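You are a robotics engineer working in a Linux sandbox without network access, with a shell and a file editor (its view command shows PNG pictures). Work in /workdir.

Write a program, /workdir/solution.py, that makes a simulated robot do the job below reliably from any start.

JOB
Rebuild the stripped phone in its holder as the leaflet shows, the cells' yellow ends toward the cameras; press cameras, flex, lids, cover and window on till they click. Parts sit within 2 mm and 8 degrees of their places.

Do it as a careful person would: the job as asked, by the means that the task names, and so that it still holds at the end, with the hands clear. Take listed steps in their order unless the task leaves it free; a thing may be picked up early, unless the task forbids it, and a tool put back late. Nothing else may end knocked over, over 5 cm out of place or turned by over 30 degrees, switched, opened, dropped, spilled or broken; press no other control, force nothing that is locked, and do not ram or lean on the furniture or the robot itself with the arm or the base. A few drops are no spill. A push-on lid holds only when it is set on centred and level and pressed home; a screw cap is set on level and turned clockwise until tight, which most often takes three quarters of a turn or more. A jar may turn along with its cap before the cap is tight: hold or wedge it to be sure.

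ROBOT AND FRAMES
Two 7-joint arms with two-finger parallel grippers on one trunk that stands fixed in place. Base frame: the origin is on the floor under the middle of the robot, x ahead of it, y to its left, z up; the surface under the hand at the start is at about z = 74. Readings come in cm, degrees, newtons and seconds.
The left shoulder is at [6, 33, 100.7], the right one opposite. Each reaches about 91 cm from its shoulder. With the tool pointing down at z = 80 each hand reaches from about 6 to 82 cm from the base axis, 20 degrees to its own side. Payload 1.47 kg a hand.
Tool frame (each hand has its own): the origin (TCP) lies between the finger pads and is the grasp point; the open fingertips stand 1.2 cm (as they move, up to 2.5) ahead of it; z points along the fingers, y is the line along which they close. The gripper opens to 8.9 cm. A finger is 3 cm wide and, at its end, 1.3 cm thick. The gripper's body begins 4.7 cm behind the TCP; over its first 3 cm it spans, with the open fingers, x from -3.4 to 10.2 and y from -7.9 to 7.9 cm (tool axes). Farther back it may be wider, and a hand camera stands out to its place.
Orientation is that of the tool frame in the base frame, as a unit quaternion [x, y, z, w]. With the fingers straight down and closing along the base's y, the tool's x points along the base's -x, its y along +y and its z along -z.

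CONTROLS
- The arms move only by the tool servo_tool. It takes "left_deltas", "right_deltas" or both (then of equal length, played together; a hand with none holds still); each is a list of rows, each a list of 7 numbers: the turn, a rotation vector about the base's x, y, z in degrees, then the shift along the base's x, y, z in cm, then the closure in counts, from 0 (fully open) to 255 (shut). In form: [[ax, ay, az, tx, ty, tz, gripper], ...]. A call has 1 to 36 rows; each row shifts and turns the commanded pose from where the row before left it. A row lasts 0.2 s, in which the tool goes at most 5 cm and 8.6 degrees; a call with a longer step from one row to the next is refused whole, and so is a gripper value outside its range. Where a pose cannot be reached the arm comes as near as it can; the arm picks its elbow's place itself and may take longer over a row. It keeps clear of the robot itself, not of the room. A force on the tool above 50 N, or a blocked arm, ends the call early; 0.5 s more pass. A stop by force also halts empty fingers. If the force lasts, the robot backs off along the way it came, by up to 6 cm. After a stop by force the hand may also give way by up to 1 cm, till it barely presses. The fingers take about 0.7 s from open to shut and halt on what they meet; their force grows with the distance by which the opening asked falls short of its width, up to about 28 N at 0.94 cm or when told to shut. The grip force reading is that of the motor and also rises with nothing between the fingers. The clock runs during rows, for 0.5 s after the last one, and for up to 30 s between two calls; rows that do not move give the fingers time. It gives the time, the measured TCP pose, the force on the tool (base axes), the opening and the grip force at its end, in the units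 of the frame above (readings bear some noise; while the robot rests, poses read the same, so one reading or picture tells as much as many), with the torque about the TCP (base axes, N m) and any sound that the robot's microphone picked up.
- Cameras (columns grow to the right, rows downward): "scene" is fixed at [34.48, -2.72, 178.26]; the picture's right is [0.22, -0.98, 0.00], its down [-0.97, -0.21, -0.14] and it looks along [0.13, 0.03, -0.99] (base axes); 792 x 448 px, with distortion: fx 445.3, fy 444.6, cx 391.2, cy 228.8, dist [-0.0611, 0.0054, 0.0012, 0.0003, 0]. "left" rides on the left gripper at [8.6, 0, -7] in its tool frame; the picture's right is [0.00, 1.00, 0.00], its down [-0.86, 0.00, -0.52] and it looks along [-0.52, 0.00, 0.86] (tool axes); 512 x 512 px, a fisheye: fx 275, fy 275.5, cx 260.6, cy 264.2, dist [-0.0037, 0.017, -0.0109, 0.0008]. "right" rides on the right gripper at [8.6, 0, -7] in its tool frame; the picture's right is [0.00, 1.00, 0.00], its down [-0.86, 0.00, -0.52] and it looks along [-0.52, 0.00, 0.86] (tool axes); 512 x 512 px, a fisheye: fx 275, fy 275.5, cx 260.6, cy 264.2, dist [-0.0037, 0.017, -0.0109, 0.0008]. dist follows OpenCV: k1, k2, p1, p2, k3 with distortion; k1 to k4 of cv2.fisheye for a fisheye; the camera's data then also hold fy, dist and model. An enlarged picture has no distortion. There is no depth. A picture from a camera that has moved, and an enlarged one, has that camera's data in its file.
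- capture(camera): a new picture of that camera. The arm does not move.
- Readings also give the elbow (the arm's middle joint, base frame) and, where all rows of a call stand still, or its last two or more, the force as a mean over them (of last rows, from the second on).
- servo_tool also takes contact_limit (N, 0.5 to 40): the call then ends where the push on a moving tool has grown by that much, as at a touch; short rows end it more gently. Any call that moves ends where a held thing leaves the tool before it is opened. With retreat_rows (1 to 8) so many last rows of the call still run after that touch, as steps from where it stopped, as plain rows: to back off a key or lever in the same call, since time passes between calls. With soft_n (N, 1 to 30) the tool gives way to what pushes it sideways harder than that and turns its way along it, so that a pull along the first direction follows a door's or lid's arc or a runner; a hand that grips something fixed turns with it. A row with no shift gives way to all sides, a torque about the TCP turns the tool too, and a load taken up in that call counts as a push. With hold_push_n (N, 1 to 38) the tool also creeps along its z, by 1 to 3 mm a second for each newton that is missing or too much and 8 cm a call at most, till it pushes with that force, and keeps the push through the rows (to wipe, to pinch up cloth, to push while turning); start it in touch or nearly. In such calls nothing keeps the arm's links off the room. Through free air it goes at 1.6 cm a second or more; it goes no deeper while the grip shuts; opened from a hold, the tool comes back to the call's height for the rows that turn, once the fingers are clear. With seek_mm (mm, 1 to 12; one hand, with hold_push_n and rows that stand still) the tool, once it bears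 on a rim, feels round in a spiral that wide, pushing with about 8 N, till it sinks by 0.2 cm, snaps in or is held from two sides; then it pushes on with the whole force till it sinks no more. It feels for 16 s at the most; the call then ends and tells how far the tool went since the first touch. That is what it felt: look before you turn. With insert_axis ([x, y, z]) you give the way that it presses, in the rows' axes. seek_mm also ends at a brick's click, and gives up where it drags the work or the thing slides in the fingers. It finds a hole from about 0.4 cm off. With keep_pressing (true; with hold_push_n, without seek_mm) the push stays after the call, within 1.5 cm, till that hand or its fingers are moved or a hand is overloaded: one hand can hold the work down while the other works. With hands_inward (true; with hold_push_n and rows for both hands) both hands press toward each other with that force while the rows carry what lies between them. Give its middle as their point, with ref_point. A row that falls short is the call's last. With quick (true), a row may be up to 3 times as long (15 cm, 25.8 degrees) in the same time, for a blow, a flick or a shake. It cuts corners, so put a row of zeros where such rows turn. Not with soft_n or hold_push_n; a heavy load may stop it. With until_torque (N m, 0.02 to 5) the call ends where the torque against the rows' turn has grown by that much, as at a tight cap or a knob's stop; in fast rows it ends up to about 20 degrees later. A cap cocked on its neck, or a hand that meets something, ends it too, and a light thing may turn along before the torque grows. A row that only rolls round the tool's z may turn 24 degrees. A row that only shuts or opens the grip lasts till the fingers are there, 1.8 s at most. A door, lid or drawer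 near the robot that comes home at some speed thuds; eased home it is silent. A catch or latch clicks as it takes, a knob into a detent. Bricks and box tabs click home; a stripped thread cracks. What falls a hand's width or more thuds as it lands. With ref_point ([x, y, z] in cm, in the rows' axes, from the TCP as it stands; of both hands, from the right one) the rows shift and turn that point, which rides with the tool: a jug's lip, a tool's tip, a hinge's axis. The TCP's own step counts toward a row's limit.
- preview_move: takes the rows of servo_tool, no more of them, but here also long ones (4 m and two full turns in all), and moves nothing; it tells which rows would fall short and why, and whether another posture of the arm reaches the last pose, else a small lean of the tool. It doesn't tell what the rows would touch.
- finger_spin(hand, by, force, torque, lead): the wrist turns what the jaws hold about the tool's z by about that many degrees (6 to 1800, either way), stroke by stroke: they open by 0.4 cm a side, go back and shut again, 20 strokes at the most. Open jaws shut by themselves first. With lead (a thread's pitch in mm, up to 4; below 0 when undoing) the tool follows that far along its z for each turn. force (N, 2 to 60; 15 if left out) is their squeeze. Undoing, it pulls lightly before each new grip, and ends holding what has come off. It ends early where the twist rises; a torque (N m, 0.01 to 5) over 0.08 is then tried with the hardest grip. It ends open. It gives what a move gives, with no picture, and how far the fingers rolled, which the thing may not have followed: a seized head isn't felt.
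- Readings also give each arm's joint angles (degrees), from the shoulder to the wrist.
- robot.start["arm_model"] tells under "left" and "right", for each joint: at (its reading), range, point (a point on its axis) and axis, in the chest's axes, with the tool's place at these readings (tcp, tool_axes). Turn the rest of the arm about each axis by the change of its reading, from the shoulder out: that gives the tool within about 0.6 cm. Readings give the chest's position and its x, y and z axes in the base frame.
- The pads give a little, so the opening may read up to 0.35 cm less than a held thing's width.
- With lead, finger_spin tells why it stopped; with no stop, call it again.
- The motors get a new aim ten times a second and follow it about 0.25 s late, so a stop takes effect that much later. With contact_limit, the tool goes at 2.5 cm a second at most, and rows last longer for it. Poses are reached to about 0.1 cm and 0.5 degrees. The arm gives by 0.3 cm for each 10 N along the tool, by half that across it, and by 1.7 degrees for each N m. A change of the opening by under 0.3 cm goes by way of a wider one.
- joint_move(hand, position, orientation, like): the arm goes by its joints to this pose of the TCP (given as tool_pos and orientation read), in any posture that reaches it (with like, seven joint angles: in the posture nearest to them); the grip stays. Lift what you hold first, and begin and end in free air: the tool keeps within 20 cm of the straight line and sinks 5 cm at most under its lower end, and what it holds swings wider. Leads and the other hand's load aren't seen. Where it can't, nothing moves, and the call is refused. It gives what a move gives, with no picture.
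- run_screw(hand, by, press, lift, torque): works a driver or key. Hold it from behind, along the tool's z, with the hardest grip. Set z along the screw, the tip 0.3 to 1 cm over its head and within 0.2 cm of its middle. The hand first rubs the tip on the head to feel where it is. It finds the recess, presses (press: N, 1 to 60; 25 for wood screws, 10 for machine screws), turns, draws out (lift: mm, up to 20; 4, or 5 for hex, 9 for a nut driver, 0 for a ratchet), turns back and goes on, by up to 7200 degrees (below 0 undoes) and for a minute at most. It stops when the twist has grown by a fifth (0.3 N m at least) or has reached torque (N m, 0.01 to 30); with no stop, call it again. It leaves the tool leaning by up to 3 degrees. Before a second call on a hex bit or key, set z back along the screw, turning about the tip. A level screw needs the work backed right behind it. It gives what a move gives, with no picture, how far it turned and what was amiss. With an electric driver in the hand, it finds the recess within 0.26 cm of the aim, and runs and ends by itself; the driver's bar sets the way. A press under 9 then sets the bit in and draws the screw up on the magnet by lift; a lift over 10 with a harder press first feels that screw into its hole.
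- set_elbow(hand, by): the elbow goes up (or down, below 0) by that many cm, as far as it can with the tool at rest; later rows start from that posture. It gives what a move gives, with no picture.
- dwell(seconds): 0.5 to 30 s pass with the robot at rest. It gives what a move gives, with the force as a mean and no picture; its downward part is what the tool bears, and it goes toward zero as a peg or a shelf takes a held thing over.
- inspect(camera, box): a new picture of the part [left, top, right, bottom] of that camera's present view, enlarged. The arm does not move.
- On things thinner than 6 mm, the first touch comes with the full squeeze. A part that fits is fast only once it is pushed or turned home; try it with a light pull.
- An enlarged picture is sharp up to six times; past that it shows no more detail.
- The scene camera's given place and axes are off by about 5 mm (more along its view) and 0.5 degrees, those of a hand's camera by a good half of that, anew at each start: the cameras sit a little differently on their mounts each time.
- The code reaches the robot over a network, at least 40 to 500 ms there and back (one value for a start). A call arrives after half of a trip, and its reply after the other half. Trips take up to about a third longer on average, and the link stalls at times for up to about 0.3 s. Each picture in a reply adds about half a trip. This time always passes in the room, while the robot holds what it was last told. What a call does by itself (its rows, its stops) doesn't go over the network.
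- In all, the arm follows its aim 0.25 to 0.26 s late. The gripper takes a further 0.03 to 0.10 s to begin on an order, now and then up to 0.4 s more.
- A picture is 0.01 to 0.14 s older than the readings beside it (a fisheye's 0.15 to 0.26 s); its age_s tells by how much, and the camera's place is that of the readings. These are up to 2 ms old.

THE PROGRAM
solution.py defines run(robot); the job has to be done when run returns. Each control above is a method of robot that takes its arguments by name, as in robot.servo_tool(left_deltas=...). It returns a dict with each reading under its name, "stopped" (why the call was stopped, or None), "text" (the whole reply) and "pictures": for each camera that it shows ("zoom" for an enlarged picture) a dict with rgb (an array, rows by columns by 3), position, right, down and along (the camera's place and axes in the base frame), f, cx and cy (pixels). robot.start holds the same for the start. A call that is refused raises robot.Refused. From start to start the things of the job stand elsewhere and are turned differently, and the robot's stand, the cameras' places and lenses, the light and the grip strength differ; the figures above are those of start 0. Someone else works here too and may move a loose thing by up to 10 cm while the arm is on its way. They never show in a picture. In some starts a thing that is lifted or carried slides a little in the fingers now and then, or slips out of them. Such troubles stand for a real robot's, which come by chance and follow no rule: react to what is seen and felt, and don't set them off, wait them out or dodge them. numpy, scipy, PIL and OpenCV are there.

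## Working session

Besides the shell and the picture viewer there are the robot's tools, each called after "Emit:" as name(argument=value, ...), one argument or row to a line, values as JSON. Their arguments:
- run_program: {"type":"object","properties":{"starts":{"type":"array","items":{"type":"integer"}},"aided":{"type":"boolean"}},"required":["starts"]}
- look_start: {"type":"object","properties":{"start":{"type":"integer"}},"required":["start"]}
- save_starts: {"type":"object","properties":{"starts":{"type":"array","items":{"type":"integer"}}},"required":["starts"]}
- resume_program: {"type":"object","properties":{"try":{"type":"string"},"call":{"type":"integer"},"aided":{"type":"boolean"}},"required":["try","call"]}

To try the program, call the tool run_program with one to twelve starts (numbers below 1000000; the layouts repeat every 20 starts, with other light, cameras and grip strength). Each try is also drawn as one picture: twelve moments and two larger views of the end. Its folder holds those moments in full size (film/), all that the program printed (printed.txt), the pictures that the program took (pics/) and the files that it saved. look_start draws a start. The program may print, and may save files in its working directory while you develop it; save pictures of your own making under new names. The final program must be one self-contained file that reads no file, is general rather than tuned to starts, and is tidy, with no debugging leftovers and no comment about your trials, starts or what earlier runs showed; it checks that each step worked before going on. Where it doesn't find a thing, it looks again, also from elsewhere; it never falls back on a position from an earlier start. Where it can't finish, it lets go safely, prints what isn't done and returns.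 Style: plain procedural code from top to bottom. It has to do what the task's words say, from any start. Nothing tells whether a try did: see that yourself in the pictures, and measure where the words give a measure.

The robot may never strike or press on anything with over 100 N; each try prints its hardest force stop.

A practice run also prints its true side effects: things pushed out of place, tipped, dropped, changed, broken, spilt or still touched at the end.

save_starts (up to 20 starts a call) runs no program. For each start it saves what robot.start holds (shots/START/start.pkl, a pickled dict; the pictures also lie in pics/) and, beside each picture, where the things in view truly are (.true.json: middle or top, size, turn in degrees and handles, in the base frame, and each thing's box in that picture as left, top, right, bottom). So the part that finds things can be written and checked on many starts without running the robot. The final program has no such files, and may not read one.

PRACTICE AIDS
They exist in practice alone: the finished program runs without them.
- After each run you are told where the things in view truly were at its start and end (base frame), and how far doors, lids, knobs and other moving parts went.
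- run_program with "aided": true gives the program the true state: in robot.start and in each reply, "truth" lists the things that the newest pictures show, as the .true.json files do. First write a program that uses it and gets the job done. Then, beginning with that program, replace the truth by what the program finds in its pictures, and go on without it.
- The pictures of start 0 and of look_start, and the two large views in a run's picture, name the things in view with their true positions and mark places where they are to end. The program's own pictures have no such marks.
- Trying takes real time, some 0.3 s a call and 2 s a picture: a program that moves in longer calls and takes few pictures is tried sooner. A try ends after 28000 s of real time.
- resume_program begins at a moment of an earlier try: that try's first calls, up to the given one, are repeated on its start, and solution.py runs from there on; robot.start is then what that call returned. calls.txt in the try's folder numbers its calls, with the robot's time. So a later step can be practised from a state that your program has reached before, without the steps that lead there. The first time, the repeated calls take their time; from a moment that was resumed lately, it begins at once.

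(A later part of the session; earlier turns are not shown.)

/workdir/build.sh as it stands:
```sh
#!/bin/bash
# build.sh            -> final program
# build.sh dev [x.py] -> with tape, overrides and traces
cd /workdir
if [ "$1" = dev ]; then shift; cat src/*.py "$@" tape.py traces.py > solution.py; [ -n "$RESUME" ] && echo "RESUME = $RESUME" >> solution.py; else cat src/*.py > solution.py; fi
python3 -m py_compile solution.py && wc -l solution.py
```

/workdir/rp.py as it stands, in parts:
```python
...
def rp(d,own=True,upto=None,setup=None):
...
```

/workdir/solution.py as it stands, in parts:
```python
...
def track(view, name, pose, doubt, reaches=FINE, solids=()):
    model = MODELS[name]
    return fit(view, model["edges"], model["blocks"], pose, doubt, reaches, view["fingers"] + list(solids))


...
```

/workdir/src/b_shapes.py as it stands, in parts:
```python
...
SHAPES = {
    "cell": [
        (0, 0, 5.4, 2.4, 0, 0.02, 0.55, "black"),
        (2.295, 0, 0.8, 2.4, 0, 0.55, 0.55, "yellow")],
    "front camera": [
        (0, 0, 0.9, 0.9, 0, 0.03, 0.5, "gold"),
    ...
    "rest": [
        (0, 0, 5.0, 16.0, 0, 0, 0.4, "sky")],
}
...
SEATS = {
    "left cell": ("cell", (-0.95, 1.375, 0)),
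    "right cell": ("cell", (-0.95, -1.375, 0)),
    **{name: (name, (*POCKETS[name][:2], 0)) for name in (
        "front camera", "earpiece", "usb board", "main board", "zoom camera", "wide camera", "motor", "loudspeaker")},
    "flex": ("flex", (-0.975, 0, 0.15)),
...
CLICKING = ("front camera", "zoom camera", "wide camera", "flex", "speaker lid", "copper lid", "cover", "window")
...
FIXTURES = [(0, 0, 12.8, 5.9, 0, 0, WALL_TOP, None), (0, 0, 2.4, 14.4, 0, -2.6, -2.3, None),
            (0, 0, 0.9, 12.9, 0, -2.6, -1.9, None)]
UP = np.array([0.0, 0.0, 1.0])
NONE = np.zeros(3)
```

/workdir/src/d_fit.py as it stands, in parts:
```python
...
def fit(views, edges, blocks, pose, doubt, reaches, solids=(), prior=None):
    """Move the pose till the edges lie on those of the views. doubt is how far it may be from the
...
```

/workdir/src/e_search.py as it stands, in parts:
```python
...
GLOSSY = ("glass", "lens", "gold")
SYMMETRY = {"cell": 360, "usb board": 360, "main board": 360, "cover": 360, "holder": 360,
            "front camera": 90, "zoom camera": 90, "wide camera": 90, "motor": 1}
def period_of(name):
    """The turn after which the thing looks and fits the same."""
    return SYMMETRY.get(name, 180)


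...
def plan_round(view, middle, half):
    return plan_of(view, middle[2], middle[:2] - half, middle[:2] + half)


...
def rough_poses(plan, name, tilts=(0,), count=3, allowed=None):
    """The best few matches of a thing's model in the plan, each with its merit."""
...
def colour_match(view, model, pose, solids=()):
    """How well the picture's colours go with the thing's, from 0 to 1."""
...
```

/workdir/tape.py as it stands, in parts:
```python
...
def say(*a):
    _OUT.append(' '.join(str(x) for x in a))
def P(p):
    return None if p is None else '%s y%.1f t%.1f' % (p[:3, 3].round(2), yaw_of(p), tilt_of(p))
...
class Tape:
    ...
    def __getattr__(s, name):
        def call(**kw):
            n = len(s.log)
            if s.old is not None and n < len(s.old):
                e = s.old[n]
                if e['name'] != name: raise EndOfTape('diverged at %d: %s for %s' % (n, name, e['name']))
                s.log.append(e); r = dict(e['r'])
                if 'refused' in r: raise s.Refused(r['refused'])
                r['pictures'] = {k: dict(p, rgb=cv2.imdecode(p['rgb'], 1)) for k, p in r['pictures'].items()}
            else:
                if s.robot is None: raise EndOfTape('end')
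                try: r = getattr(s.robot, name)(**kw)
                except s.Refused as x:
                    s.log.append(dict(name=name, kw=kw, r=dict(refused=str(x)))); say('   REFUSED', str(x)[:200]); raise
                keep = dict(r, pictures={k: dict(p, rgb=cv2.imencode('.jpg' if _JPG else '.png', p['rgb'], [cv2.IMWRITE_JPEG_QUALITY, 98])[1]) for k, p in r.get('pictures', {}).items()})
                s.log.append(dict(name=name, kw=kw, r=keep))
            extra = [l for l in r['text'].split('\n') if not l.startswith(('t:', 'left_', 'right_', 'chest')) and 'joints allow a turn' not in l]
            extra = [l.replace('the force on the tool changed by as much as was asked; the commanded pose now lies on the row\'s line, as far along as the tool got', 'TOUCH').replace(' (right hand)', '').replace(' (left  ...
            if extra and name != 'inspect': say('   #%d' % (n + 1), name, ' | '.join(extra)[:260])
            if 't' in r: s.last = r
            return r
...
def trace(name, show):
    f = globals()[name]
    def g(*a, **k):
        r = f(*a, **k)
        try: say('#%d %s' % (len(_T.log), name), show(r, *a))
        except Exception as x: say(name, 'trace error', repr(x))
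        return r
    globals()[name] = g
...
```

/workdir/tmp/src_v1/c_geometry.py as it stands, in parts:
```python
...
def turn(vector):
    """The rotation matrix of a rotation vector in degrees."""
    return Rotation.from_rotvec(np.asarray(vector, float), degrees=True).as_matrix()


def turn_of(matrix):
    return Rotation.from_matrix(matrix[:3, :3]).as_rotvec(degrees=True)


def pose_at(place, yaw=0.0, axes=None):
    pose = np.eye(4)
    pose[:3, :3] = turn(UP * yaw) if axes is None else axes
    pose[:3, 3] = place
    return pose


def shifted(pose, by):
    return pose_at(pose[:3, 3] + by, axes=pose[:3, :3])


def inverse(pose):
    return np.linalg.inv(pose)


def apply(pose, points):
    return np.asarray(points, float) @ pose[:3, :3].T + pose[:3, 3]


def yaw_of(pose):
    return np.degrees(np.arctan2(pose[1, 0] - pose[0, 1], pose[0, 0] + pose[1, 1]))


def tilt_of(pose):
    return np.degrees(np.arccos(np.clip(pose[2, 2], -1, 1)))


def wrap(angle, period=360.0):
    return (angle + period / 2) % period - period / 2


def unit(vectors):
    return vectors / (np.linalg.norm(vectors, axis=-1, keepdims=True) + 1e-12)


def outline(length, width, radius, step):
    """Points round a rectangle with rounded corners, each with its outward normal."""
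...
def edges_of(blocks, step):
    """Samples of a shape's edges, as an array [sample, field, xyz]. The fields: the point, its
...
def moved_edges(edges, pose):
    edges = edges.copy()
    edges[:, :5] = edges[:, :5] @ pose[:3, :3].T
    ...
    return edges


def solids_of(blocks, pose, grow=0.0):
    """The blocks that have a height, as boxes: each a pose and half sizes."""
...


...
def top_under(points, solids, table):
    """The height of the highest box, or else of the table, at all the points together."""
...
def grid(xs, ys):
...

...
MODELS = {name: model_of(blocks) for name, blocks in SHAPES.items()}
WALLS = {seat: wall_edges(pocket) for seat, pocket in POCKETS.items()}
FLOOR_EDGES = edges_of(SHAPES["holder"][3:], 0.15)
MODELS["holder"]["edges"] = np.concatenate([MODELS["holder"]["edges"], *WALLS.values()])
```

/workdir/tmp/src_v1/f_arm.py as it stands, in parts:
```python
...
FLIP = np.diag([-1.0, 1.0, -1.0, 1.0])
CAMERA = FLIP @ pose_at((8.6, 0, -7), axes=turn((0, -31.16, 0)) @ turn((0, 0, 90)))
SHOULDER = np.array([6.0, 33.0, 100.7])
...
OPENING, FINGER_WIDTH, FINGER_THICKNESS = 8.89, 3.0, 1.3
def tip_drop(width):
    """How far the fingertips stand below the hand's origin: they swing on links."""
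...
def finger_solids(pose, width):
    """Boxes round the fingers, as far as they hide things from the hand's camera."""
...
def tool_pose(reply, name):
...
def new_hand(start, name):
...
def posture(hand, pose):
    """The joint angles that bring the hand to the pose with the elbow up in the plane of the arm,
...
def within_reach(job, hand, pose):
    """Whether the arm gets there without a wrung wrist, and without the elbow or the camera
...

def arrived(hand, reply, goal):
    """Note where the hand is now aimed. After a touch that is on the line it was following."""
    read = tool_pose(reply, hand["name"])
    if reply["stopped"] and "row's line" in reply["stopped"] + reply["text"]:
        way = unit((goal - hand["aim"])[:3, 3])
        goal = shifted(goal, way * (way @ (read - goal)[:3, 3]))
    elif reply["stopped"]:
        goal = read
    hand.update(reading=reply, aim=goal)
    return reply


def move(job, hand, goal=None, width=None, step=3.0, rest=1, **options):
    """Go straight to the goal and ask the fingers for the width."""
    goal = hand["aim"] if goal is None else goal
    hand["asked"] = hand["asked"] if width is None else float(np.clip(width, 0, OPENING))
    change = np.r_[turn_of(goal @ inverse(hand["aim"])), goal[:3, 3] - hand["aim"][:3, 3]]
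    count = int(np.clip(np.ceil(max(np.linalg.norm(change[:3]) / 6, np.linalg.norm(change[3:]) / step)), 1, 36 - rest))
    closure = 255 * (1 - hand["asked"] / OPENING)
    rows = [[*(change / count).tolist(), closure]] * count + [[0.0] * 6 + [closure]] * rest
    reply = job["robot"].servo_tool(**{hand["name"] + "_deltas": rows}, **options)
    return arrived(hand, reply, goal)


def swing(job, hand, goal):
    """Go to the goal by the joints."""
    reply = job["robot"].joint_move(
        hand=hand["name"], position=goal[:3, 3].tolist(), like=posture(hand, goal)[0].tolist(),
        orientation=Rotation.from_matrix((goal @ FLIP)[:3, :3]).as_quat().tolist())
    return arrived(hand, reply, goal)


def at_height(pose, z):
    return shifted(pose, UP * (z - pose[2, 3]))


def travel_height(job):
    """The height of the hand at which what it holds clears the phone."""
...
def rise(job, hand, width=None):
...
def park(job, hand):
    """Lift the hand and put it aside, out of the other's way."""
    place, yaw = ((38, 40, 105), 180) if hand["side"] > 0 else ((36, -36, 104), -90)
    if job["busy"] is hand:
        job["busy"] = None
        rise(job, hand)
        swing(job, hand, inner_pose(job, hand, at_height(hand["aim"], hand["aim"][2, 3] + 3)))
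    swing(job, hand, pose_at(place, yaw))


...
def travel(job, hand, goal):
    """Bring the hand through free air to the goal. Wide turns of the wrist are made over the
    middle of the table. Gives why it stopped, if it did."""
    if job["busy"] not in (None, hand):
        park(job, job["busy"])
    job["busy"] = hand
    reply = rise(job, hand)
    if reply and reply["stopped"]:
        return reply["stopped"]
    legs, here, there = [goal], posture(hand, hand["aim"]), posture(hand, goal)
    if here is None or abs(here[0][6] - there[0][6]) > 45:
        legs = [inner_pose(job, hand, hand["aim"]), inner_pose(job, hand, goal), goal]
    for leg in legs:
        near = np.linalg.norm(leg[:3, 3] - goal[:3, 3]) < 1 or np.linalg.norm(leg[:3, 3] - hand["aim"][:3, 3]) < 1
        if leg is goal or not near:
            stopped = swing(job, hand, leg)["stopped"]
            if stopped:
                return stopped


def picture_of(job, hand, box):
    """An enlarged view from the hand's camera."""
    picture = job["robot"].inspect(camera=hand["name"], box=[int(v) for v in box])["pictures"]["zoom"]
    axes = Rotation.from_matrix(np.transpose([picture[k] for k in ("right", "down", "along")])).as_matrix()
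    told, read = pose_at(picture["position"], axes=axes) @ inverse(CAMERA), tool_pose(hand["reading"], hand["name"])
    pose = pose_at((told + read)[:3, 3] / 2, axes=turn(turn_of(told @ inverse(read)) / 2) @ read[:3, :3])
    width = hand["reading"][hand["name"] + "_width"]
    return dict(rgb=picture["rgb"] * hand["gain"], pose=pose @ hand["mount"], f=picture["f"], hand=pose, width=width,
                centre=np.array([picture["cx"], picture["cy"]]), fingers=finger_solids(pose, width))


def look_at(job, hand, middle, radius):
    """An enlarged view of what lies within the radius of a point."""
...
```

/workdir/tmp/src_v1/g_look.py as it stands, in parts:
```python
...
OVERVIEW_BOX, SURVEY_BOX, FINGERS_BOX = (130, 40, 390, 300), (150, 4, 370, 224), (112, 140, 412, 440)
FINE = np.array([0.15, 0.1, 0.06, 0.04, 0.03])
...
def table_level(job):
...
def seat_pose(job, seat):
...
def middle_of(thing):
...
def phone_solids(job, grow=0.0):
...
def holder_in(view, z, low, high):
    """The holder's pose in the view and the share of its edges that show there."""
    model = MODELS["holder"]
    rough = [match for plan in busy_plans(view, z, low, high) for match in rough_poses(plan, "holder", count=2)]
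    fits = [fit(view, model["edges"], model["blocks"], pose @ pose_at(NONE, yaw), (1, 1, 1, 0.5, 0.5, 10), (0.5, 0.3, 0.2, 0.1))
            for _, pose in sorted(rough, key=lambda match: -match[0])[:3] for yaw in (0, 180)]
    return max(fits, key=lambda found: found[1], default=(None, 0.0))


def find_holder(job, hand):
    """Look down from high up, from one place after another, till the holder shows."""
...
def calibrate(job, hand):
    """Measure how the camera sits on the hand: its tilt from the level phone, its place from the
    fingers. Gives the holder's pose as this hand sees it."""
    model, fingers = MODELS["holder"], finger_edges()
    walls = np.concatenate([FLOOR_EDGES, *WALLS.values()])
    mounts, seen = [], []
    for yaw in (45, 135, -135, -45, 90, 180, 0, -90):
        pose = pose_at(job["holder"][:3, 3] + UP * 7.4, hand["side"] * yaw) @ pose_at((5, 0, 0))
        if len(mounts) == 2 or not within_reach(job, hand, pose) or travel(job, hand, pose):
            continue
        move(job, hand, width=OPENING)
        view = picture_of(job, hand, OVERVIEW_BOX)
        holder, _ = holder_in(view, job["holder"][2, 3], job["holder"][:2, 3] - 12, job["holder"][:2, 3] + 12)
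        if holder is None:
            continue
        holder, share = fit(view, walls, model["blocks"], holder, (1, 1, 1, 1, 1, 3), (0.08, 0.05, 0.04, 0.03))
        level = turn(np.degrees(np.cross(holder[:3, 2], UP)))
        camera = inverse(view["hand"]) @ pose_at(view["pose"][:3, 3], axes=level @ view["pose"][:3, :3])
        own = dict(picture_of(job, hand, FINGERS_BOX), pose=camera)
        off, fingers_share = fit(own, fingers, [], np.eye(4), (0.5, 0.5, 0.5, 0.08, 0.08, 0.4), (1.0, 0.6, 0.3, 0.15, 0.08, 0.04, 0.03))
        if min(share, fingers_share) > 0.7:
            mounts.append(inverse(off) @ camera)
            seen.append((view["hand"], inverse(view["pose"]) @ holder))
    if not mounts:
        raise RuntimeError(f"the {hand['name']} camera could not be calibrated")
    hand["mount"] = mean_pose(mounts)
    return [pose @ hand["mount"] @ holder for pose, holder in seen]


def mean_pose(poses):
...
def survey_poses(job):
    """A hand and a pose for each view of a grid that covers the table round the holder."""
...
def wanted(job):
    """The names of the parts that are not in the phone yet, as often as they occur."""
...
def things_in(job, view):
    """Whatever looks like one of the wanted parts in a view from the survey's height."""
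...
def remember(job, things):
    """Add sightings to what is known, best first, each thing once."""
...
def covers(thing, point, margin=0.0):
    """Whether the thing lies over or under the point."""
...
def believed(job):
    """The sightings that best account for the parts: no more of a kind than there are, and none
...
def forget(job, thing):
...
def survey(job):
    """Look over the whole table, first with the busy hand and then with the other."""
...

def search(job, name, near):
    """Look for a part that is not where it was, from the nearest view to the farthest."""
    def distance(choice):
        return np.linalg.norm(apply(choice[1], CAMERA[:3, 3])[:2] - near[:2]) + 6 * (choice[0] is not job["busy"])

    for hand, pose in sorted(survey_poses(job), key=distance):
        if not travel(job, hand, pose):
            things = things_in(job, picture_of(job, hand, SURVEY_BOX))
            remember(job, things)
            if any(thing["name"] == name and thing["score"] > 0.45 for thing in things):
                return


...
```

View /workdir/tmp/m.png

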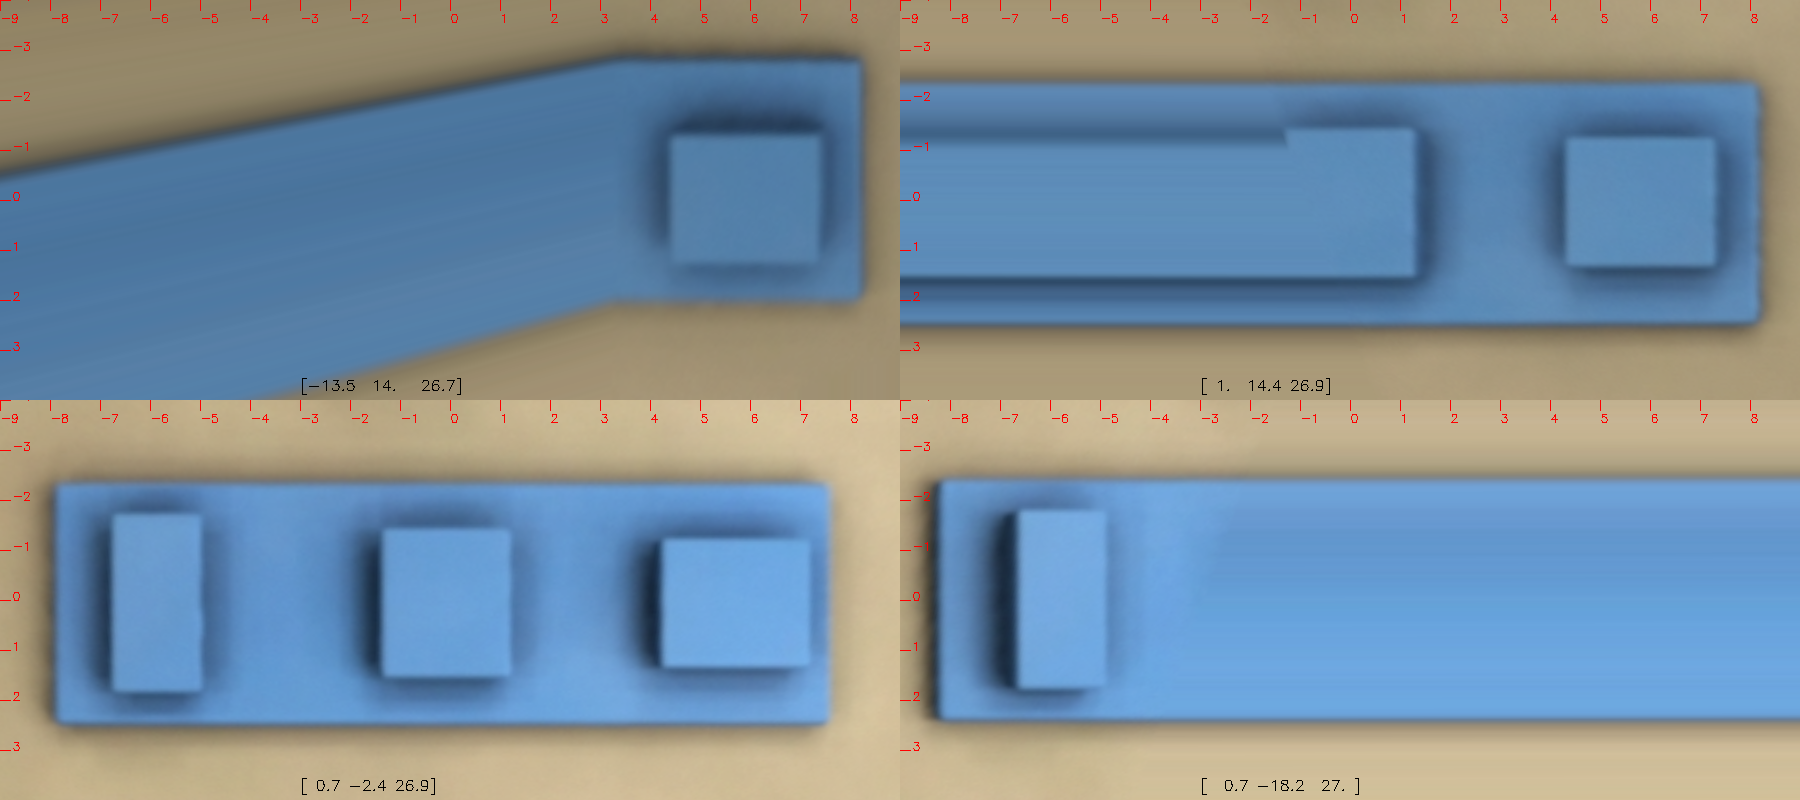

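```bash
cd /workdir && python3 - <<'E'
s=open('src/b_shapes.py').read()
s=s.replace('''        (0, 0, 5.0, 16.0, 0, 0, 0.4, "sky")],''','''        (0, 0, 5.0, 16.0, 0, 0, 0.3, "sky"),
        (0, -5.8, 3.6, 1.8, 0, 0.3, 1.1, "sky"),
        (0, 0, 3.0, 2.6, 0, 0.3, 1.1, "sky"),
        (0, 5.8, 2.6, 3.0, 0, 0.3, 1.1, "sky")],''')
open('src/b_shapes.py','w').write(s)
s=open('src/e_search.py').read()
s=s.replace('''"cover": 360, "holder": 360,''','''"cover": 360, "holder": 360, "rest": 360,''')
open('src/e_search.py','w').write(s)

s=open('src/f_arm.py').read()
s=s.replace('''def arrived(hand, reply, goal):
    """Note where the hand is now aimed. After a touch that is on the line it was following."""
    read = tool_pose(reply, hand["name"])
    if reply["stopped"] and "row's line" in reply["stopped"] + reply["text"]:''','''def arrived(job, hand, reply, goal):
    """Note any click, and where the hand is now aimed: after a touch, on the line it followed."""
    job["clicks"] += any(sound in str(reply.get("heard")) for sound in ("snap", "click"))
    read = tool_pose(reply, hand["name"])
    if touched(reply):''')
s=s.replace('''def arrived(''','''def touched(reply):
    return "row's line" in str(reply["stopped"])


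def width_of(hand):
    return hand["reading"][hand["name"] + "_width"]


def arrived(''',1)
s=s.replace('return arrived(hand, reply, goal)','return arrived(job, hand, reply, goal)')
old=s[s.index('def swing('):s.index('def at_height(')]
s=s.replace(old,'''def swing(job, hand, goal):
    """Go to the goal by the joints. Gives why the hand did not get there, if it did not."""
    try:
        reply = job["robot"].joint_move(
            hand=hand["name"], position=goal[:3, 3].tolist(), like=posture(hand, goal)[0].tolist(),
            orientation=Rotation.from_matrix((goal @ FLIP)[:3, :3]).as_quat().tolist())
    except job["robot"].Refused as refusal:
        return str(refusal)
    return arrived(job, hand, reply, goal)["stopped"]


''')
s=s.replace('((38, 40, 105), 180) if','((32, 58, 104), 180) if')
s=s.replace('stopped = swing(job, hand, leg)["stopped"]','stopped = swing(job, hand, leg)')
s=s.replace('''    width = hand["reading"][hand["name"] + "_width"]
    return dict(rgb=picture["rgb"] * hand["gain"], pose=pose @ hand["mount"], f=picture["f"], hand=pose, width=width,
                centre=np.array([picture["cx"], picture["cy"]]), fingers=finger_solids(pose, width))''','''    return dict(rgb=picture["rgb"] * hand["gain"], pose=pose @ hand["mount"], f=picture["f"], hand=pose,
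                centre=np.array([picture["cx"], picture["cy"]]), fingers=finger_solids(pose, width_of(hand)))''')
open('src/f_arm.py','w').write(s)

s=open('src/g_look.py').read()
s=s.replace('fit(view, model','fit([view], model').replace('fit(view, walls','fit([view], walls').replace('fit(own, fingers','fit([own], fingers')
s=s.replace('own = dict(picture_of(job, hand, FINGERS_BOX), pose=camera)','own = dict(picture_of(job, hand, FINGERS_BOX), pose=camera, fingers=[])')
s=s[:s.index('def search(')]
s+='''def track(views, name, pose, doubt, reaches=FINE, solids=()):
    """Fit a part from a near guess. Gives its pose and how well the views bear that out."""
    model = MODELS[name]
    pose, share = fit(views, model["edges"], model["blocks"], pose, doubt, reaches, solids)
    return pose, share * min(1.0, 2.5 * np.mean([colour_match(view, model, pose, solids) for view in views]))


def lying_flat(job, view, thing):
    """The best fit of the thing as lying flat on the table near where it was seen."""
    name, table = thing["name"], table_level(job)
    model = MODELS[name]
    plan = plan_round(view, np.r_[middle_of(thing)[:2], table + model["height"]], model["radius"] + 1.5)
    fits = [track([view], name, pose, (1, 1, 0.12, 0.4, 0.4, 20), FINE * max(1, model["size"] / 2.5))
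            for _, pose in rough_poses(plan, name, count=2)]
    return max(fits, key=lambda found: found[1], default=(thing["pose"], 0.0))


def lying_anyhow(views, thing, guess):
    """The best fit of the thing at any height and tilt, from views of different sides."""
    name = thing["name"]
    model = MODELS[name]
    reaches, doubt = FINE * max(1, model["size"] / 2.5), (1, 1, 1, 15, 15, 20)
    tilts = (0, 18, 35, 50) if model["radius"] < 2.5 else (0, 12)
    fits = [track(views, name, guess, doubt, (0.3, *reaches))]
    for view in views:
        plan = plan_round(view, middle_of(thing) + UP * 0.4, model["radius"] + 1.5)
        for _, pose in rough_poses(plan, name, tilts, count=2):
            pose, _ = track([view], name, pose, doubt, reaches[:3])
            sight = unit(view["pose"][:3, 3] - pose[:3, 3])
            starts = [shifted(pose, sight * along) for along in np.arange(-1.2, 1.3, 0.3)]
            pose = max(starts, key=lambda start: track(views, name, start, np.full(6, 0.01), (0.15,))[1])
            fits.append(track(views, name, pose, doubt, (0.25, *reaches)))
    return max(fits, key=lambda found: found[1])


def is_flat(job, pose):
    return abs(pose[2, 3] - table_level(job)) < 0.25 and tilt_of(pose) < 2.5


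def viewpoints(job, hand, point):
    """Poses at the travel height from which the hand's camera sees the point past open fingers."""
    level = np.r_[point[:2], travel_height(job)]
    poses = [pose_at(level, yaw_of(hand["aim"]) + yaw) @ pose_at((ahead, 0, 0))
             for ahead in (0, 8, -5) for yaw in (0, 90, -90, 45, -45, 135, -135, 180)]
    return [pose for pose in poses if within_reach(job, hand, pose)]


def second_view(job, hand, first, point, radius):
    """A view of the point from another side than the first, as a list; empty if there is none."""
    for pose in viewpoints(job, hand, point):
        if np.linalg.norm(apply(pose, CAMERA[:3, 3]) - first["pose"][:3, 3]) > 7 and not travel(job, hand, pose):
            return [look_at(job, hand, point, radius)]
    return []


def measure(job, hand, thing):
    """Measure the thing from where the hand is, and from a second side unless it plainly lies
    flat on the table. Gives whether it is there; if not, it is forgotten."""
    if hand["asked"] < OPENING:
        move(job, hand, width=OPENING)
    radius = 1.15 * MODELS[thing["name"]]["radius"] + 1.5
    view = look_at(job, hand, middle_of(thing), radius)
    pose, score = lying_flat(job, view, thing)
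    if score < 0.78 or not is_flat(job, pose) or crowded(job, thing):
        pose, score = lying_anyhow([view] + second_view(job, hand, view, middle_of(thing), radius), thing, pose)
    if score < 0.45:
        forget(job, thing)
        return False
    flat = is_flat(job, pose)
    thing.update(pose=pose_at(np.r_[pose[:2, 3], table_level(job)], yaw_of(pose)) if flat else pose, flat=flat, score=1 + score)
    remember(job, [])
    return True


def footprint(thing, margin):
    """Points round the thing's outline as seen from above, at a margin from it."""
    _, _, length, width, radius = SHAPES[thing["name"]][0][:5]
    points = [point for point, _ in outline(length + 2 * margin, width + 2 * margin, radius + margin, 0.3)]
    return apply(pose_at(middle_of(thing), yaw_of(thing["pose"])), points)


def obstacles(job, but=None):
    solids = solids_of(SHAPES["holder"] + FIXTURES, job["holder"]) + phone_solids(job)
    for thing in believed(job):
        if thing is not but:
            solids += solids_of(SHAPES[thing["name"]], thing["pose"], 0.05)
    return solids


def crowded(job, thing):
    """Whether the thing is so near another that one may lie on the other."""
    points = np.r_[footprint(thing, 0.3), [middle_of(thing)]]
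    return top_under(points, obstacles(job, thing), 0.0) > 0


def sight_phone(job, view, solids):
    """The phone's pose in a close view, from its holder, its empty pockets and its parts."""
    edges = [HOLDER_EDGES] + [walls for seat, walls in WALLS.items() if seat not in job["filled"]]
    for seat in job["filled"]:
        placed = moved_edges(MODELS[SEATS[seat][0]]["edges"], pose_at(SEATS[seat][1]))
        edges.append(placed[placed[:, 0, 2] > 0.4])
    solids = phone_solids(job, -0.02) + solids
    return fit([view], np.concatenate(edges), SHAPES["holder"], job["holder"], (0.1, 0.1, 0.07, 0.08, 0.08, 0.08), (0.22, *FINE), solids)
'''
open('src/g_look.py','w').write(s)
s=open('src/c_geometry.py').read()
s=s.replace('''MODELS["holder"]["edges"] = np.concatenate([MODELS["holder"]["edges"], *WALLS.values()])''','''HOLDER_EDGES = np.concatenate([edges_of(SHAPES["holder"][:3], 0.5), FLOOR_EDGES])
MODELS["holder"]["edges"] = np.concatenate([MODELS["holder"]["edges"], *WALLS.values()])''')
open('src/c_geometry.py','w').write(s)
E
cat > src/h_handle.py <<'E'


# ---------------------------------------------------------------------------------------------
# Gripping
# ---------------------------------------------------------------------------------------------

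SLACK = 0.7             # by which the fingers are wider than a part as they come down over it
SQUEEZE = 0.45          # by which they are asked to be narrower, for about 11 N
LEAST_DEPTH = 0.33      # the pads begin 0.2 above the fingertips


def grips_on(job, name, pose, solids, slack):
    """The ways to take a part at the pose by its highest block. Each has a point between the
    fingertips, level with the block's top, and the room for the fingers below that point."""
    blocks = sorted((block for block in SHAPES[name] if block[6] > block[5]), key=lambda block: block[6])
    x, y, length, width, _, _, top, _ = blocks[-1]
    solids = solids + solids_of(blocks[:-1], pose)
    grips = []
    for yaw in range(0, 360, 15 if period_of(name) == 1 else 90):
        span, across = (length, width) if yaw % 180 == 0 else (width, length)
        if across > 6:
            continue
        axes = pose[:3, :3] @ turn(UP * yaw)
        slant = np.arcsin(abs(axes[2, 1]))
        centred = pose_at(apply(pose, (x, y, top)), np.degrees(np.arctan2(-axes[0, 1], axes[1, 1])))
        spare = 1.0 if period_of(name) == 1 else min(abs(FINGER_WIDTH - span) / 2 + 0.2, 1.0)
        outer = np.linspace(across / 2 + 0.05, (across + slack) / 2 + FINGER_THICKNESS, 7)
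        prints = grid(np.linspace(-0.5, 0.5, 17) * (FINGER_WIDTH + 0.25), np.r_[outer, -outer])
        for offset in np.linspace(-spare, spare, 9):
            point = centred @ pose_at((offset, 0, 0))
            room = point[2, 3] - top_under(apply(point, prints), solids, table_level(job))
            grips.append(dict(yaw=yaw, offset=offset, point=point, width=across, room=room, slant=slant, lean=0,
                              need=LEAST_DEPTH + across / 2 * np.sin(slant)))
    return grips


def leaned(grip, lean):
    """The grip with the hand leaning about the line along which it closes."""
    return dict(grip, point=grip["point"] @ pose_at(NONE, axes=turn((0, lean, 0))), lean=lean)


def hand_at(grip, depth):
    """The hand's pose when its tips reach the depth below the grip's point."""
    corner = np.sin(np.radians(abs(grip["lean"]))) * FINGER_WIDTH / 2
    return shifted(grip["point"] @ pose_at(UP * tip_drop(grip["width"])), UP * (corner - depth))


def above(job, pose):
    return at_height(pose, travel_height(job))


def strain(job, hand, pose):
    """A small cost for a stretched arm, a wrung wrist and a change of hands; infinite if the
    hand cannot come down on the pose."""
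    if not (within_reach(job, hand, pose) and within_reach(job, hand, above(job, pose))):
        return np.inf
    out = np.linalg.norm(pose[:2, 3] - SHOULDER[:2] * (1, hand["side"]))
    roll = posture(hand, pose)[0][6]
    return 0.004 * max(out - 55, 0) + 0.0003 * abs(roll) + 0.03 * (hand is not job["busy"])


def cheapest(plans):
    return min((plan for plan in plans if plan["cost"] < np.inf), key=lambda plan: plan["cost"], default=None)


def plan_fitting(job, thing, seat):
    """The best hand and grip for taking a part that lies flat straight to its seat, or None."""
    name, solids = thing["name"], obstacles(job, thing)
    takes = [grip for grip in grips_on(job, name, thing["pose"], solids, SLACK) if grip["room"] > LEAST_DEPTH]
    puts = grips_on(job, name, seat_pose(job, seat), solids, 0.3)
    plans = []
    for hand in job["hands"]:
        own = [[(grip, strain(job, hand, hand_at(grip, 0.4))) for grip in grips] for grips in (takes, puts)]
        for take, take_cost in own[0]:
            for put, put_cost in own[1]:
                if abs(take["offset"] - put["offset"]) < 1e-6 and (take["yaw"] - put["yaw"]) % period_of(name) == 0:
                    depth = min(take["room"], float(np.clip(put["room"] - 0.05, 0.45, 0.6)))
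                    gap = max(depth - put["room"], 0)
                    camera = np.linalg.norm(apply(put["point"], CAMERA[:3, 3])[:2] - job["holder"][:2, 3])
                    cost = gap + max(0.4 - depth, 0) + 0.08 * abs(take["offset"]) + 0.004 * camera + take_cost + put_cost
                    plans.append(dict(cost=cost, hand=hand, take=take, put=put, depth=depth, gap=gap))
    return cheapest(plans)


def plan_taking(job, thing):
    """The best hand and grip for only lifting the part, or None. To reach far the hand may lean."""
    plans = []
    for upright in grips_on(job, thing["name"], thing["pose"], obstacles(job, thing), SLACK):
        depth = min(upright["room"], max(min(MODELS[thing["name"]]["height"] + 0.05, 0.6), upright["need"] + 0.25))
        cost = 3 * max(upright["need"] + 0.07 - depth, 0) + upright["slant"] + 0.08 * abs(upright["offset"])
        for hand in job["hands"]:
            for lean in (0, 4, -4, 8, -8, 12, -12):
                grip = leaned(upright, lean)
                effort = strain(job, hand, hand_at(grip, depth))
                if effort < np.inf:
                    plans.append(dict(cost=cost + effort + 0.03 * abs(lean), hand=hand, take=grip, depth=max(depth, grip["need"])))
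                    break
    return cheapest(plans)


def holding(hand):
    return width_of(hand) > hand["asked"] + SQUEEZE / 3


def take(job, thing, plan):
    """Grip the thing as planned and lift it. Gives its pose in the hand's frame, or None."""
    hand, grip, name = plan["hand"], plan["take"], thing["name"]
    radius = MODELS[name]["radius"] + 0.9
    goal = hand_at(grip, plan["depth"])
    if np.abs(above(job, goal) - hand["aim"]).max() > 0.5 or hand is not job["busy"]:
        if travel(job, hand, above(job, goal)):
            return None
    move(job, hand, above(job, goal), grip["width"] + SLACK, rest=0)
    move(job, hand, shifted(goal, UP * (plan["depth"] + 0.6 + 2 * grip["slant"])), step=0.5, contact_limit=5)

    view = look_at(job, hand, middle_of(thing), radius)
    doubt = (0.3, 0.3, 0.05, 0.2, 0.2, 3) if thing["flat"] else (0.3, 0.3, 0.1, 1, 1, 2)
    pose, score = track([view], name, thing["pose"], doubt, (0.3, *FINE))
    if score < 0.35:
        return None
    goal = pose @ inverse(thing["pose"]) @ goal
    goal = pose_at(hand["aim"][:3, 3] + (goal - view["hand"])[:3, 3], axes=turn(UP * yaw_of(goal @ inverse(hand["aim"]))) @ hand["aim"][:3, :3])
    move(job, hand, at_height(goal, hand["aim"][2, 3]), rest=0)
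    spare = grip["room"] - plan["depth"]
    if thing["flat"] and spare < 0.4:
        move(job, hand, shifted(goal, -UP * (spare + 0.3)), step=0.1, contact_limit=2)
        spare *= spare > 0.12
        goal = shifted(hand["aim"], UP * (spare + tip_drop(grip["width"]) - tip_drop(grip["width"] + SLACK)))
        move(job, hand, goal, rest=0)
    else:
        move(job, hand, goal, step=0.1, contact_limit=2)
    move(job, hand, width=grip["width"] * np.cos(grip["slant"]) - SQUEEZE, rest=3)
    if not holding(hand) or width_of(hand) > grip["width"] + 0.25 + grip["slant"]:
        return None

    move(job, hand, shifted(hand["aim"], UP * 1.2), step=0.4)
    held = inverse(hand_at(grip, grip["room"] - spare - 0.03)) @ thing["pose"]
    if thing["flat"]:
        view = look_at(job, hand, apply(hand["aim"] @ held, UP * 0.3), radius)
        pose, score = track([view], name, view["hand"] @ held, (0.2, 0.2, 0.04, 1, 1, 1.5), (0.25, *FINE))
        held = inverse(view["hand"]) @ pose if score > 0.4 else None
    return held if holding(hand) else None


def let_go(job, hand):
    """Open the fingers a little and lift them clear."""
    move(job, hand, width=max(width_of(hand) + 0.4, hand["asked"]), rest=2)
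    move(job, hand, shifted(hand["aim"], UP * 1.0), step=0.5, rest=0)
    rise(job, hand)


def free_places(job, hand, thing, held):
    """Poses of the hand that would lay the held thing on bare table, the roomiest and nearest first."""
    solids, middle = obstacles(job, thing), job["holder"][:3, 3]
    _, _, length, width = SHAPES[thing["name"]][0][:4]
    flat = pose_at(apply(held, NONE), yaw_of(held))
    for margin in (3.0, 2.0, 0.8):
        area = grid(np.arange(-length / 2 - margin, length / 2 + margin + 0.2, 0.4), np.arange(-width / 2 - margin, width / 2 + margin + 0.2, 0.4))
        plans = []
        for spot in middle + grid(np.arange(-13, 10, 2), np.arange(-28, 29, 2)):
            for yaw in (0, 90, 180, 270):
                pose = pose_at(np.r_[spot[:2], table_level(job) - held[2, 3]], yaw)
                far = np.linalg.norm(spot[:2] - SHOULDER[:2] * (1, -1))
                cost = strain(job, hand, pose) + 0.003 * np.linalg.norm(spot - hand["aim"][:3, 3]) + 0.05 * max(far - 62, 0)
                plans.append((cost, pose))
        for cost, pose in sorted(plans, key=lambda plan: plan[0]):
            points = apply(pose @ flat, area)
            if cost < 0.5 and points[:, 0].min() > middle[0] - 19 and top_under(points, solids, 0.0) == 0:
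                yield pose


def lay_down(job, hand, thing, held):
    """Lay the held thing on a free place."""
    pose = next(free_places(job, hand, thing, held), at_height(hand["aim"], table_level(job) - held[2, 3]))
    if not travel(job, hand, above(job, pose)) or holding(hand):
        move(job, hand, at_height(hand["aim"], pose[2, 3] + 2.0), step=1.0, rest=0, contact_limit=4)
        move(job, hand, at_height(hand["aim"], pose[2, 3] - 1.0), step=0.15, contact_limit=2)
    lying = hand["aim"] @ held
    let_go(job, hand)
    forget(job, thing)
    job["loose"].insert(0, dict(name=thing["name"], pose=pose_at(np.r_[lying[:2, 3], table_level(job)], yaw_of(lying)), score=0.95))


def clear_sightings(job, thing):
    """Forget a part that has been taken up, and the poorer readings of it."""
    job["loose"] = [other for other in job["loose"] if other is not thing and (other["score"] > 0.5 or not covers(thing, middle_of(other), 0.5))]


def set_aside(job, thing):
    """Take the thing from wherever it lies, and lay it flat where there is room round it."""
    plan = plan_taking(job, thing)
    held = take(job, thing, plan) if plan else None
    if held is not None:
        clear_sightings(job, thing)
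        lay_down(job, plan["hand"], thing, held)
    elif plan:
        thing.pop("flat")
        let_go(job, plan["hand"])
E
cat > src/i_place.py <<'E'


# ---------------------------------------------------------------------------------------------
# Fitting a part
# ---------------------------------------------------------------------------------------------

def sight_held(job, hand, name, held):
    """From one view of both, the held part's pose in the phone's frame, how far it has slid in
    the fingers, and how well the view bears that out."""
    model = MODELS[name]
    view = look_at(job, hand, apply(hand["aim"] @ held, UP * 0.2), model["radius"] + 2.2)
    pose, score = track([view], name, view["hand"] @ held, (0.1, 0.1, 0.03, 1, 1, 1))
    phone, share = sight_phone(job, view, solids_of(model["blocks"], pose, 0.06))
    return inverse(phone) @ pose, np.linalg.norm((pose - view["hand"] @ held)[:3, 3]), min(score, share)


def clearance(job, seat, plan):
    """How high over its seat the part can be moved about without touching anything."""
    thing = dict(name=SEATS[seat][0], pose=seat_pose(job, seat))
    points = np.r_[footprint(thing, 0.2), footprint(thing, 0.0) / 2 + middle_of(thing) / 2]
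    return max(top_under(points, obstacles(job), 0.0) - thing["pose"][2, 3], plan["gap"]) + 0.22


def line_up(job, hand, seat, target, held):
    """Bring the held part to a pose in the phone's frame. Gives whether it is still well held."""
    name = SEATS[seat][0]
    for attempt in range(8):
        seen, slid, score = sight_held(job, hand, name, held)
        if slid > 0.15 or score < 0.3 or not holding(hand):
            return False
        miss = job["holder"][:3, :3] @ (target - seen)[:3, 3]
        twist = wrap(yaw_of(target) - yaw_of(seen)) * (period_of(name) > 1)
        if np.abs(miss[:2]).max() + np.radians(abs(twist)) * MODELS[name]["radius"] / 2 < 0.045 + 0.008 * attempt:
            break
        lean = turn(np.r_[0.2 * np.cos(2.4 * attempt), 0.2 * np.sin(2.4 * attempt), 0])
        part = apply(hand["aim"] @ held, NONE)
        axes = lean @ turn(UP * (yaw_of(hand["aim"]) + twist))
        move(job, hand, pose_at(part + miss * (0.85, 0.85, 0.5) - axes @ held[:3, 3], axes=axes))
    return True


def put_in(job, seat, plan, held):
    """Carry the held part to its seat, line it up and set it down. Gives whether that was done."""
    hand, name = plan["hand"], SEATS[seat][0]
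    yaw = plan["put"]["yaw"] + (yaw_of(held) if period_of(name) == 1 else -plan["take"]["yaw"])
    clear = clearance(job, seat, plan)
    target = pose_at(np.add(SEATS[seat][1], UP * clear), yaw)
    goal = job["holder"] @ target @ inverse(held)
    goal = pose_at(goal[:3, 3], yaw_of(goal))
    if travel(job, hand, above(job, goal)) or move(job, hand, goal, step=0.5, contact_limit=4)["stopped"] and not holding(hand):
        return False
    if not line_up(job, hand, seat, target, held):
        return False
    set_down(job, seat, hand, clear, held)
    let_go(job, hand)
    return True


def set_down(job, seat, hand, clear, held):
    move(job, hand, shifted(hand["aim"], -UP * (clear + 0.3)), step=0.08, contact_limit=3)


def sight_seated(job, hand, seat):
    """The part's pose in the frame of its seat, from a slanting view and a steep one, and how
    well they bear that out."""
    name, place = SEATS[seat][0], seat_pose(job, seat)
    model = MODELS[name]
    rise(job, hand, OPENING)
    views = [look_at(job, hand, place[:3, 3], model["radius"] + 2.2)]
    views += second_view(job, hand, views[0], place[:3, 3], model["radius"] + 2.2)
    for view in views:
        back = job["holder"] @ inverse(sight_phone(job, view, solids_of(model["blocks"], place, 0.25))[0])
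        view["pose"] = back @ view["pose"]
    edges = model["edges"][model["edges"][:, 0, 2] > 0.3]
    fits = [fit(views, edges, model["blocks"], place @ pose_at(UP * up, yaw), (0.3, 0.3, 0.3, 5, 5, 5), (0.3, *FINE), phone_solids(job, -0.02))
            for up in (0, 0.3) for yaw in range(0, 360, max(period_of(name), 180))[:1 + (name in ("usb board", "main board") and False)]]
    pose, share = max(fits, key=lambda found: found[1])
    return inverse(place) @ pose, share


def press_pose(job, seat, along):
    """A hand and its pose for pressing on the part with shut fingertips, at a place along its
    length, so that they miss its neighbours as far as may be."""
    name = SEATS[seat][0]
    x, y, _, _, _, _, top, _ = max(SHAPES[name], key=lambda block: block[6])
    spot = seat_pose(job, seat) @ pose_at((x + along, y, top))
    prints = grid(np.linspace(-1.65, 1.65, 12), np.linspace(-1.35, 1.35, 10))
    solids, plans = phone_solids(job), []
    for hand in job["hands"]:
        for yaw in (0, 90, 180, 270):
            for offset in grid((0, -0.5, 0.5, -1, 1), (0, -0.6, 0.6)):
                tips = spot @ pose_at(NONE, yaw) @ pose_at(offset)
                room = tips[2, 3] - top_under(apply(tips, prints), solids, 0.0)
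                pose = shifted(tips, UP * tip_drop(0))
                plans.append(dict(cost=max(0.15 - room, 0) * 4 + 0.05 * np.linalg.norm(offset) + strain(job, hand, pose), hand=hand, pose=pose))
    best = cheapest(plans)
    return best["hand"], best["pose"]


def press(job, seat, along, force):
    hand, pose = press_pose(job, seat, along)
    if travel(job, hand, above(job, pose)):
        return
    move(job, hand, width=0, rest=0)
    move(job, hand, shifted(pose, UP * 1.2), step=0.5, rest=0, contact_limit=force)
    move(job, hand, shifted(pose, -UP * (0.5 + force / 30)), step=0.1, contact_limit=force)
    rise(job, hand)


def settle(job, seat, clicks):
    """Press the part home where the job asks for it or it stands proud. Gives whether it sits."""
    name = SEATS[seat][0]
    off, share = sight_seated(job, job["busy"], seat)
    for along, force in ((0, 10), (0, 25), (1, 20), (-1, 20)):
        sits = share > 0.6 and np.hypot(*off[:2, 3]) < 0.12 and off[2, 3] < 0.1 and tilt_of(off) < 4
        if sits and (seat not in CLICKING or job["clicks"] > clicks):
            return True
        press(job, seat, along * SHAPES[name][0][2] * 0.35, force)
        off, share = sight_seated(job, job["busy"], seat)
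    return False
E
cat > src/j_run.py <<'E'


# ---------------------------------------------------------------------------------------------
# The job
# ---------------------------------------------------------------------------------------------

def look_closely(job, thing, seat=None):
    """Measure the thing from over its likely grip, or else from near by. Gives whether it is there."""
    plan = (seat and plan_fitting(job, thing, seat)) or plan_taking(job, thing)
    choices = [(hand, pose) for hand in job["hands"] for pose in viewpoints(job, hand, middle_of(thing))]
    if plan:
        choices.insert(0, (plan["hand"], above(job, hand_at(plan["take"], 0.4))))
    for hand, pose in choices:
        if not travel(job, hand, pose):
            return measure(job, hand, thing)
    forget(job, thing)
    return False


def confirm(job, seat, least):
    """The best sighting of the seat's part that a close look bears out, or None."""
    while True:
        thing = next((thing for thing in believed(job) if thing["name"] == SEATS[seat][0] and thing["score"] > least), None)
        if thing is None or look_closely(job, thing, seat):
            return thing
        job["missed"] = middle_of(thing)


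def glance(job, hand, pose):
    if not travel(job, hand, pose):
        remember(job, things_in(job, picture_of(job, hand, SURVEY_BOX)))


def views_by_distance(job, point):
    def distance(choice):
        return np.linalg.norm(apply(choice[1], CAMERA[:3, 3])[:2] - point[:2]) + 6 * (choice[0] is not job["busy"])

    return sorted(survey_poses(job), key=distance)


def spread_out(job):
    """Lay aside every part that leans or lies on something, the highest first, and look at what
    was under it."""
    for _ in range(12):
        for thing in believed(job):
            if thing["name"] != "rest" and "flat" not in thing and (thing["score"] < 0.5 or crowded(job, thing)):
                look_closely(job, thing)
        raised = [thing for thing in believed(job) if not thing.get("flat", True)]
        if not raised:
            return
        thing = max(raised, key=lambda thing: middle_of(thing)[2])
        place = middle_of(thing)
        for other in believed(job):
            if other is not thing and np.linalg.norm(middle_of(other) - place) < MODELS[thing["name"]]["radius"] + 4:
                other.pop("flat", None)
        set_aside(job, thing)
        glance(job, *views_by_distance(job, place)[0])


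def locate(job, seat):
    """Find the seat's part: where it was seen, else from one view after another, else under the cover."""
    thing = confirm(job, seat, 0.4)
    for hand, pose in views_by_distance(job, job["missed"]):
        if thing is None:
            glance(job, hand, pose)
            thing = confirm(job, seat, 0.4)
    thing = thing or confirm(job, seat, 0.2)
    cover = None if thing or "cover" not in wanted(job) else confirm(job, "cover", 0.4)
    if cover:
        place = middle_of(cover)
        set_aside(job, cover)
        glance(job, *views_by_distance(job, place)[0])
    return thing


def install(job, seat):
    """Fetch the seat's part and fit it. Gives whether it sits."""
    for _ in range(6):
        thing = locate(job, seat)
        if thing is None:
            continue
        plan = plan_fitting(job, thing, seat) if thing["flat"] else None
        if plan is None:
            set_aside(job, thing)
            continue
        hand, clicks = plan["hand"], job["clicks"]
        held = take(job, thing, plan)
        if held is None:
            let_go(job, hand)
            continue
        clear_sightings(job, thing)
        if put_in(job, seat, plan, held):
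            say("SETTLED", seat, settle(job, seat, clicks))
            return True
        job["missed"] = hand["aim"][:3, 3]
        if holding(hand):
            lay_down(job, hand, thing, held)
    return False


def run(robot):
    right, left = new_hand(robot.start, "right"), new_hand(robot.start, "left")
    job = dict(robot=robot, hands=[right, left], busy=None, holder=None, filled=[], loose=[], clicks=0)
    park(job, left)
    job["holder"] = find_holder(job, right)
    seen = calibrate(job, right)
    park(job, right)
    find_holder(job, left)
    holder = mean_pose(seen + calibrate(job, left))
    job.update(holder=pose_at(holder[:3, 3], yaw_of(holder)), missed=holder[:3, 3])
    survey(job)
    spread_out(job)
    for seat in SEATS:
        if not install(job, seat):
            print("Not done:", seat)
            break
        job["filled"].append(seat)
    park(job, job["busy"])
E
cat > traces.py <<'E'
def TH(t): return '%s %.2f %s' % (t['name'], t['score'], middle_of(t)[:2].round(1))
def PL(r): return r and '%s take %d put %s off %.2f w %.1f room %.2f/%.2f depth %.2f gap %.2f lean %d slant %.0f' % (r['hand']['name'], r['take']['yaw'], r.get('put', {}).get('yaw'), r['take']['offset'], r['take']['width'], r['take']['room'], r.get('put', {}).get('room', 0), r['depth'], r.get('gap', 0), r['take']['lean'], np.degrees(r['take']['slant']))
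trace('calibrate', lambda r, job, hand: '%s %s %s | %s' % (hand['name'], (hand['mount'] - CAMERA)[:3, 3], turn_of(hand['mount'] @ inverse(CAMERA)), [P(p) for p in r]))
trace('survey', lambda r, job: '; '.join(TH(t) for t in believed(job)))
trace('glance', lambda r, job, hand, pose: P(pose))
trace('lying_flat', lambda r, job, view, thing: '%s -> %s %.2f' % (TH(thing), P(r[0]), r[1]))
trace('lying_anyhow', lambda r, views, thing, g: '%s %d views -> %s %.2f' % (thing['name'], len(views), P(r[0]), r[1]))
trace('take', lambda r, job, thing, plan: '%s %s => %s w %.2f' % (thing['name'], PL(plan), P(r), _T.last[plan['hand']['name'] + '_width']) + ('' if r is None else ' depth %.2f' % (r[2, 3] + MODELS[thing['name']]['height'] + tip_drop(plan['take']['width']))))
trace('lay_down', lambda r, job, hand, thing, held: TH(job['loose'][0]))
trace('sight_held', lambda r, job, hand, name, held: '%s slid %.2f %.2f' % (P(shifted(r[0], -min((np.array(v[1]) for v in SEATS.values() if v[0] == name), key=lambda p: np.linalg.norm(p - r[0][:3, 3])))), r[1], r[2]))
trace('sight_seated', lambda r, job, hand, seat: '%s %s %.2f' % (seat, P(r[0]), r[1]))
trace('press', lambda r, job, seat, along, force: '%s %.1f %d clicks %d' % (seat, along, force, job['clicks']))
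E
cat > exp1.py <<'E'
_sd = set_down
def set_down(job, seat, hand, clear, held):
    _sd(job, seat, hand, clear, held)
    say('  set down:'); sight_held(job, hand, SEATS[seat][0], held)
E
sed -i "s/if extra and name != 'inspect': say/if extra and name != 'inspect' and extra[-1].split(': ')[-1] != 'TOUCH' or 'heard' in r['text']: say/" tape.py
./build.sh dev exp1.py && OMP_NUM_THREADS=1 python3 -c "
exec(open('rp.py').read()); G=rp('runs/016_start8',own=False,upto=62); print('\n'.join(G['_OUT'])[-1500:])"
```

```text
1611 solution.py
#11 calibrate right [ 0.32  0.3  -0.11] [0.01 0.17 0.18] | ['[38.56 -5.09 76.57] y-0.0 t0.1', '[38.52 -4.99 76.65] y-0.0 t0.1']
#23 calibrate left [-0.13 -0.47 -0.26] [ 0.16  0.11 -0.29] | ['[38.42 -5.03 76.6 ] y0.1 t0.2', '[38.45 -4.97 76.66] y0.1 t0.2']
#58 survey earpiece 0.79 [56.9  7.6]; flex 0.72 [ 28.5 -30.7]; cover 0.71 [ 41.2 -25. ]; copper lid 0.68 [25.6 -4.1]; cell 0.67 [26.3  3.2]; speaker lid 0.67 [ 57.2 -19.7]; loudspeaker 0.66 [61.6 -0.4]; wide camera 0.65 [35.3  4.9]; zoom camera 0.63 [40.3  3.9]; window 0.63 [34.4 16.1]; motor 0.62 [ 28.  -13.8]; rest 0.60 [53.5 -5.1]; cell 0.58 [45.6 18.9]; usb board 0.52 [28.3 17.7]; front camera 0.44 [26.2 25.3]; main board 0.43 [43.2 10.9]
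END diverged at 60: inspect for servo_tool
cpu 9 calls 60 t 128
```

```bash
cd /workdir && sed -i 's/confirm(job, seat, 0.4)/confirm(job, seat, 0.3)/; s/confirm(job, seat, 0.2)/confirm(job, seat, 0.15)/' src/j_run.py && ./build.sh dev exp1.py
```

```text
1611 solution.py
```

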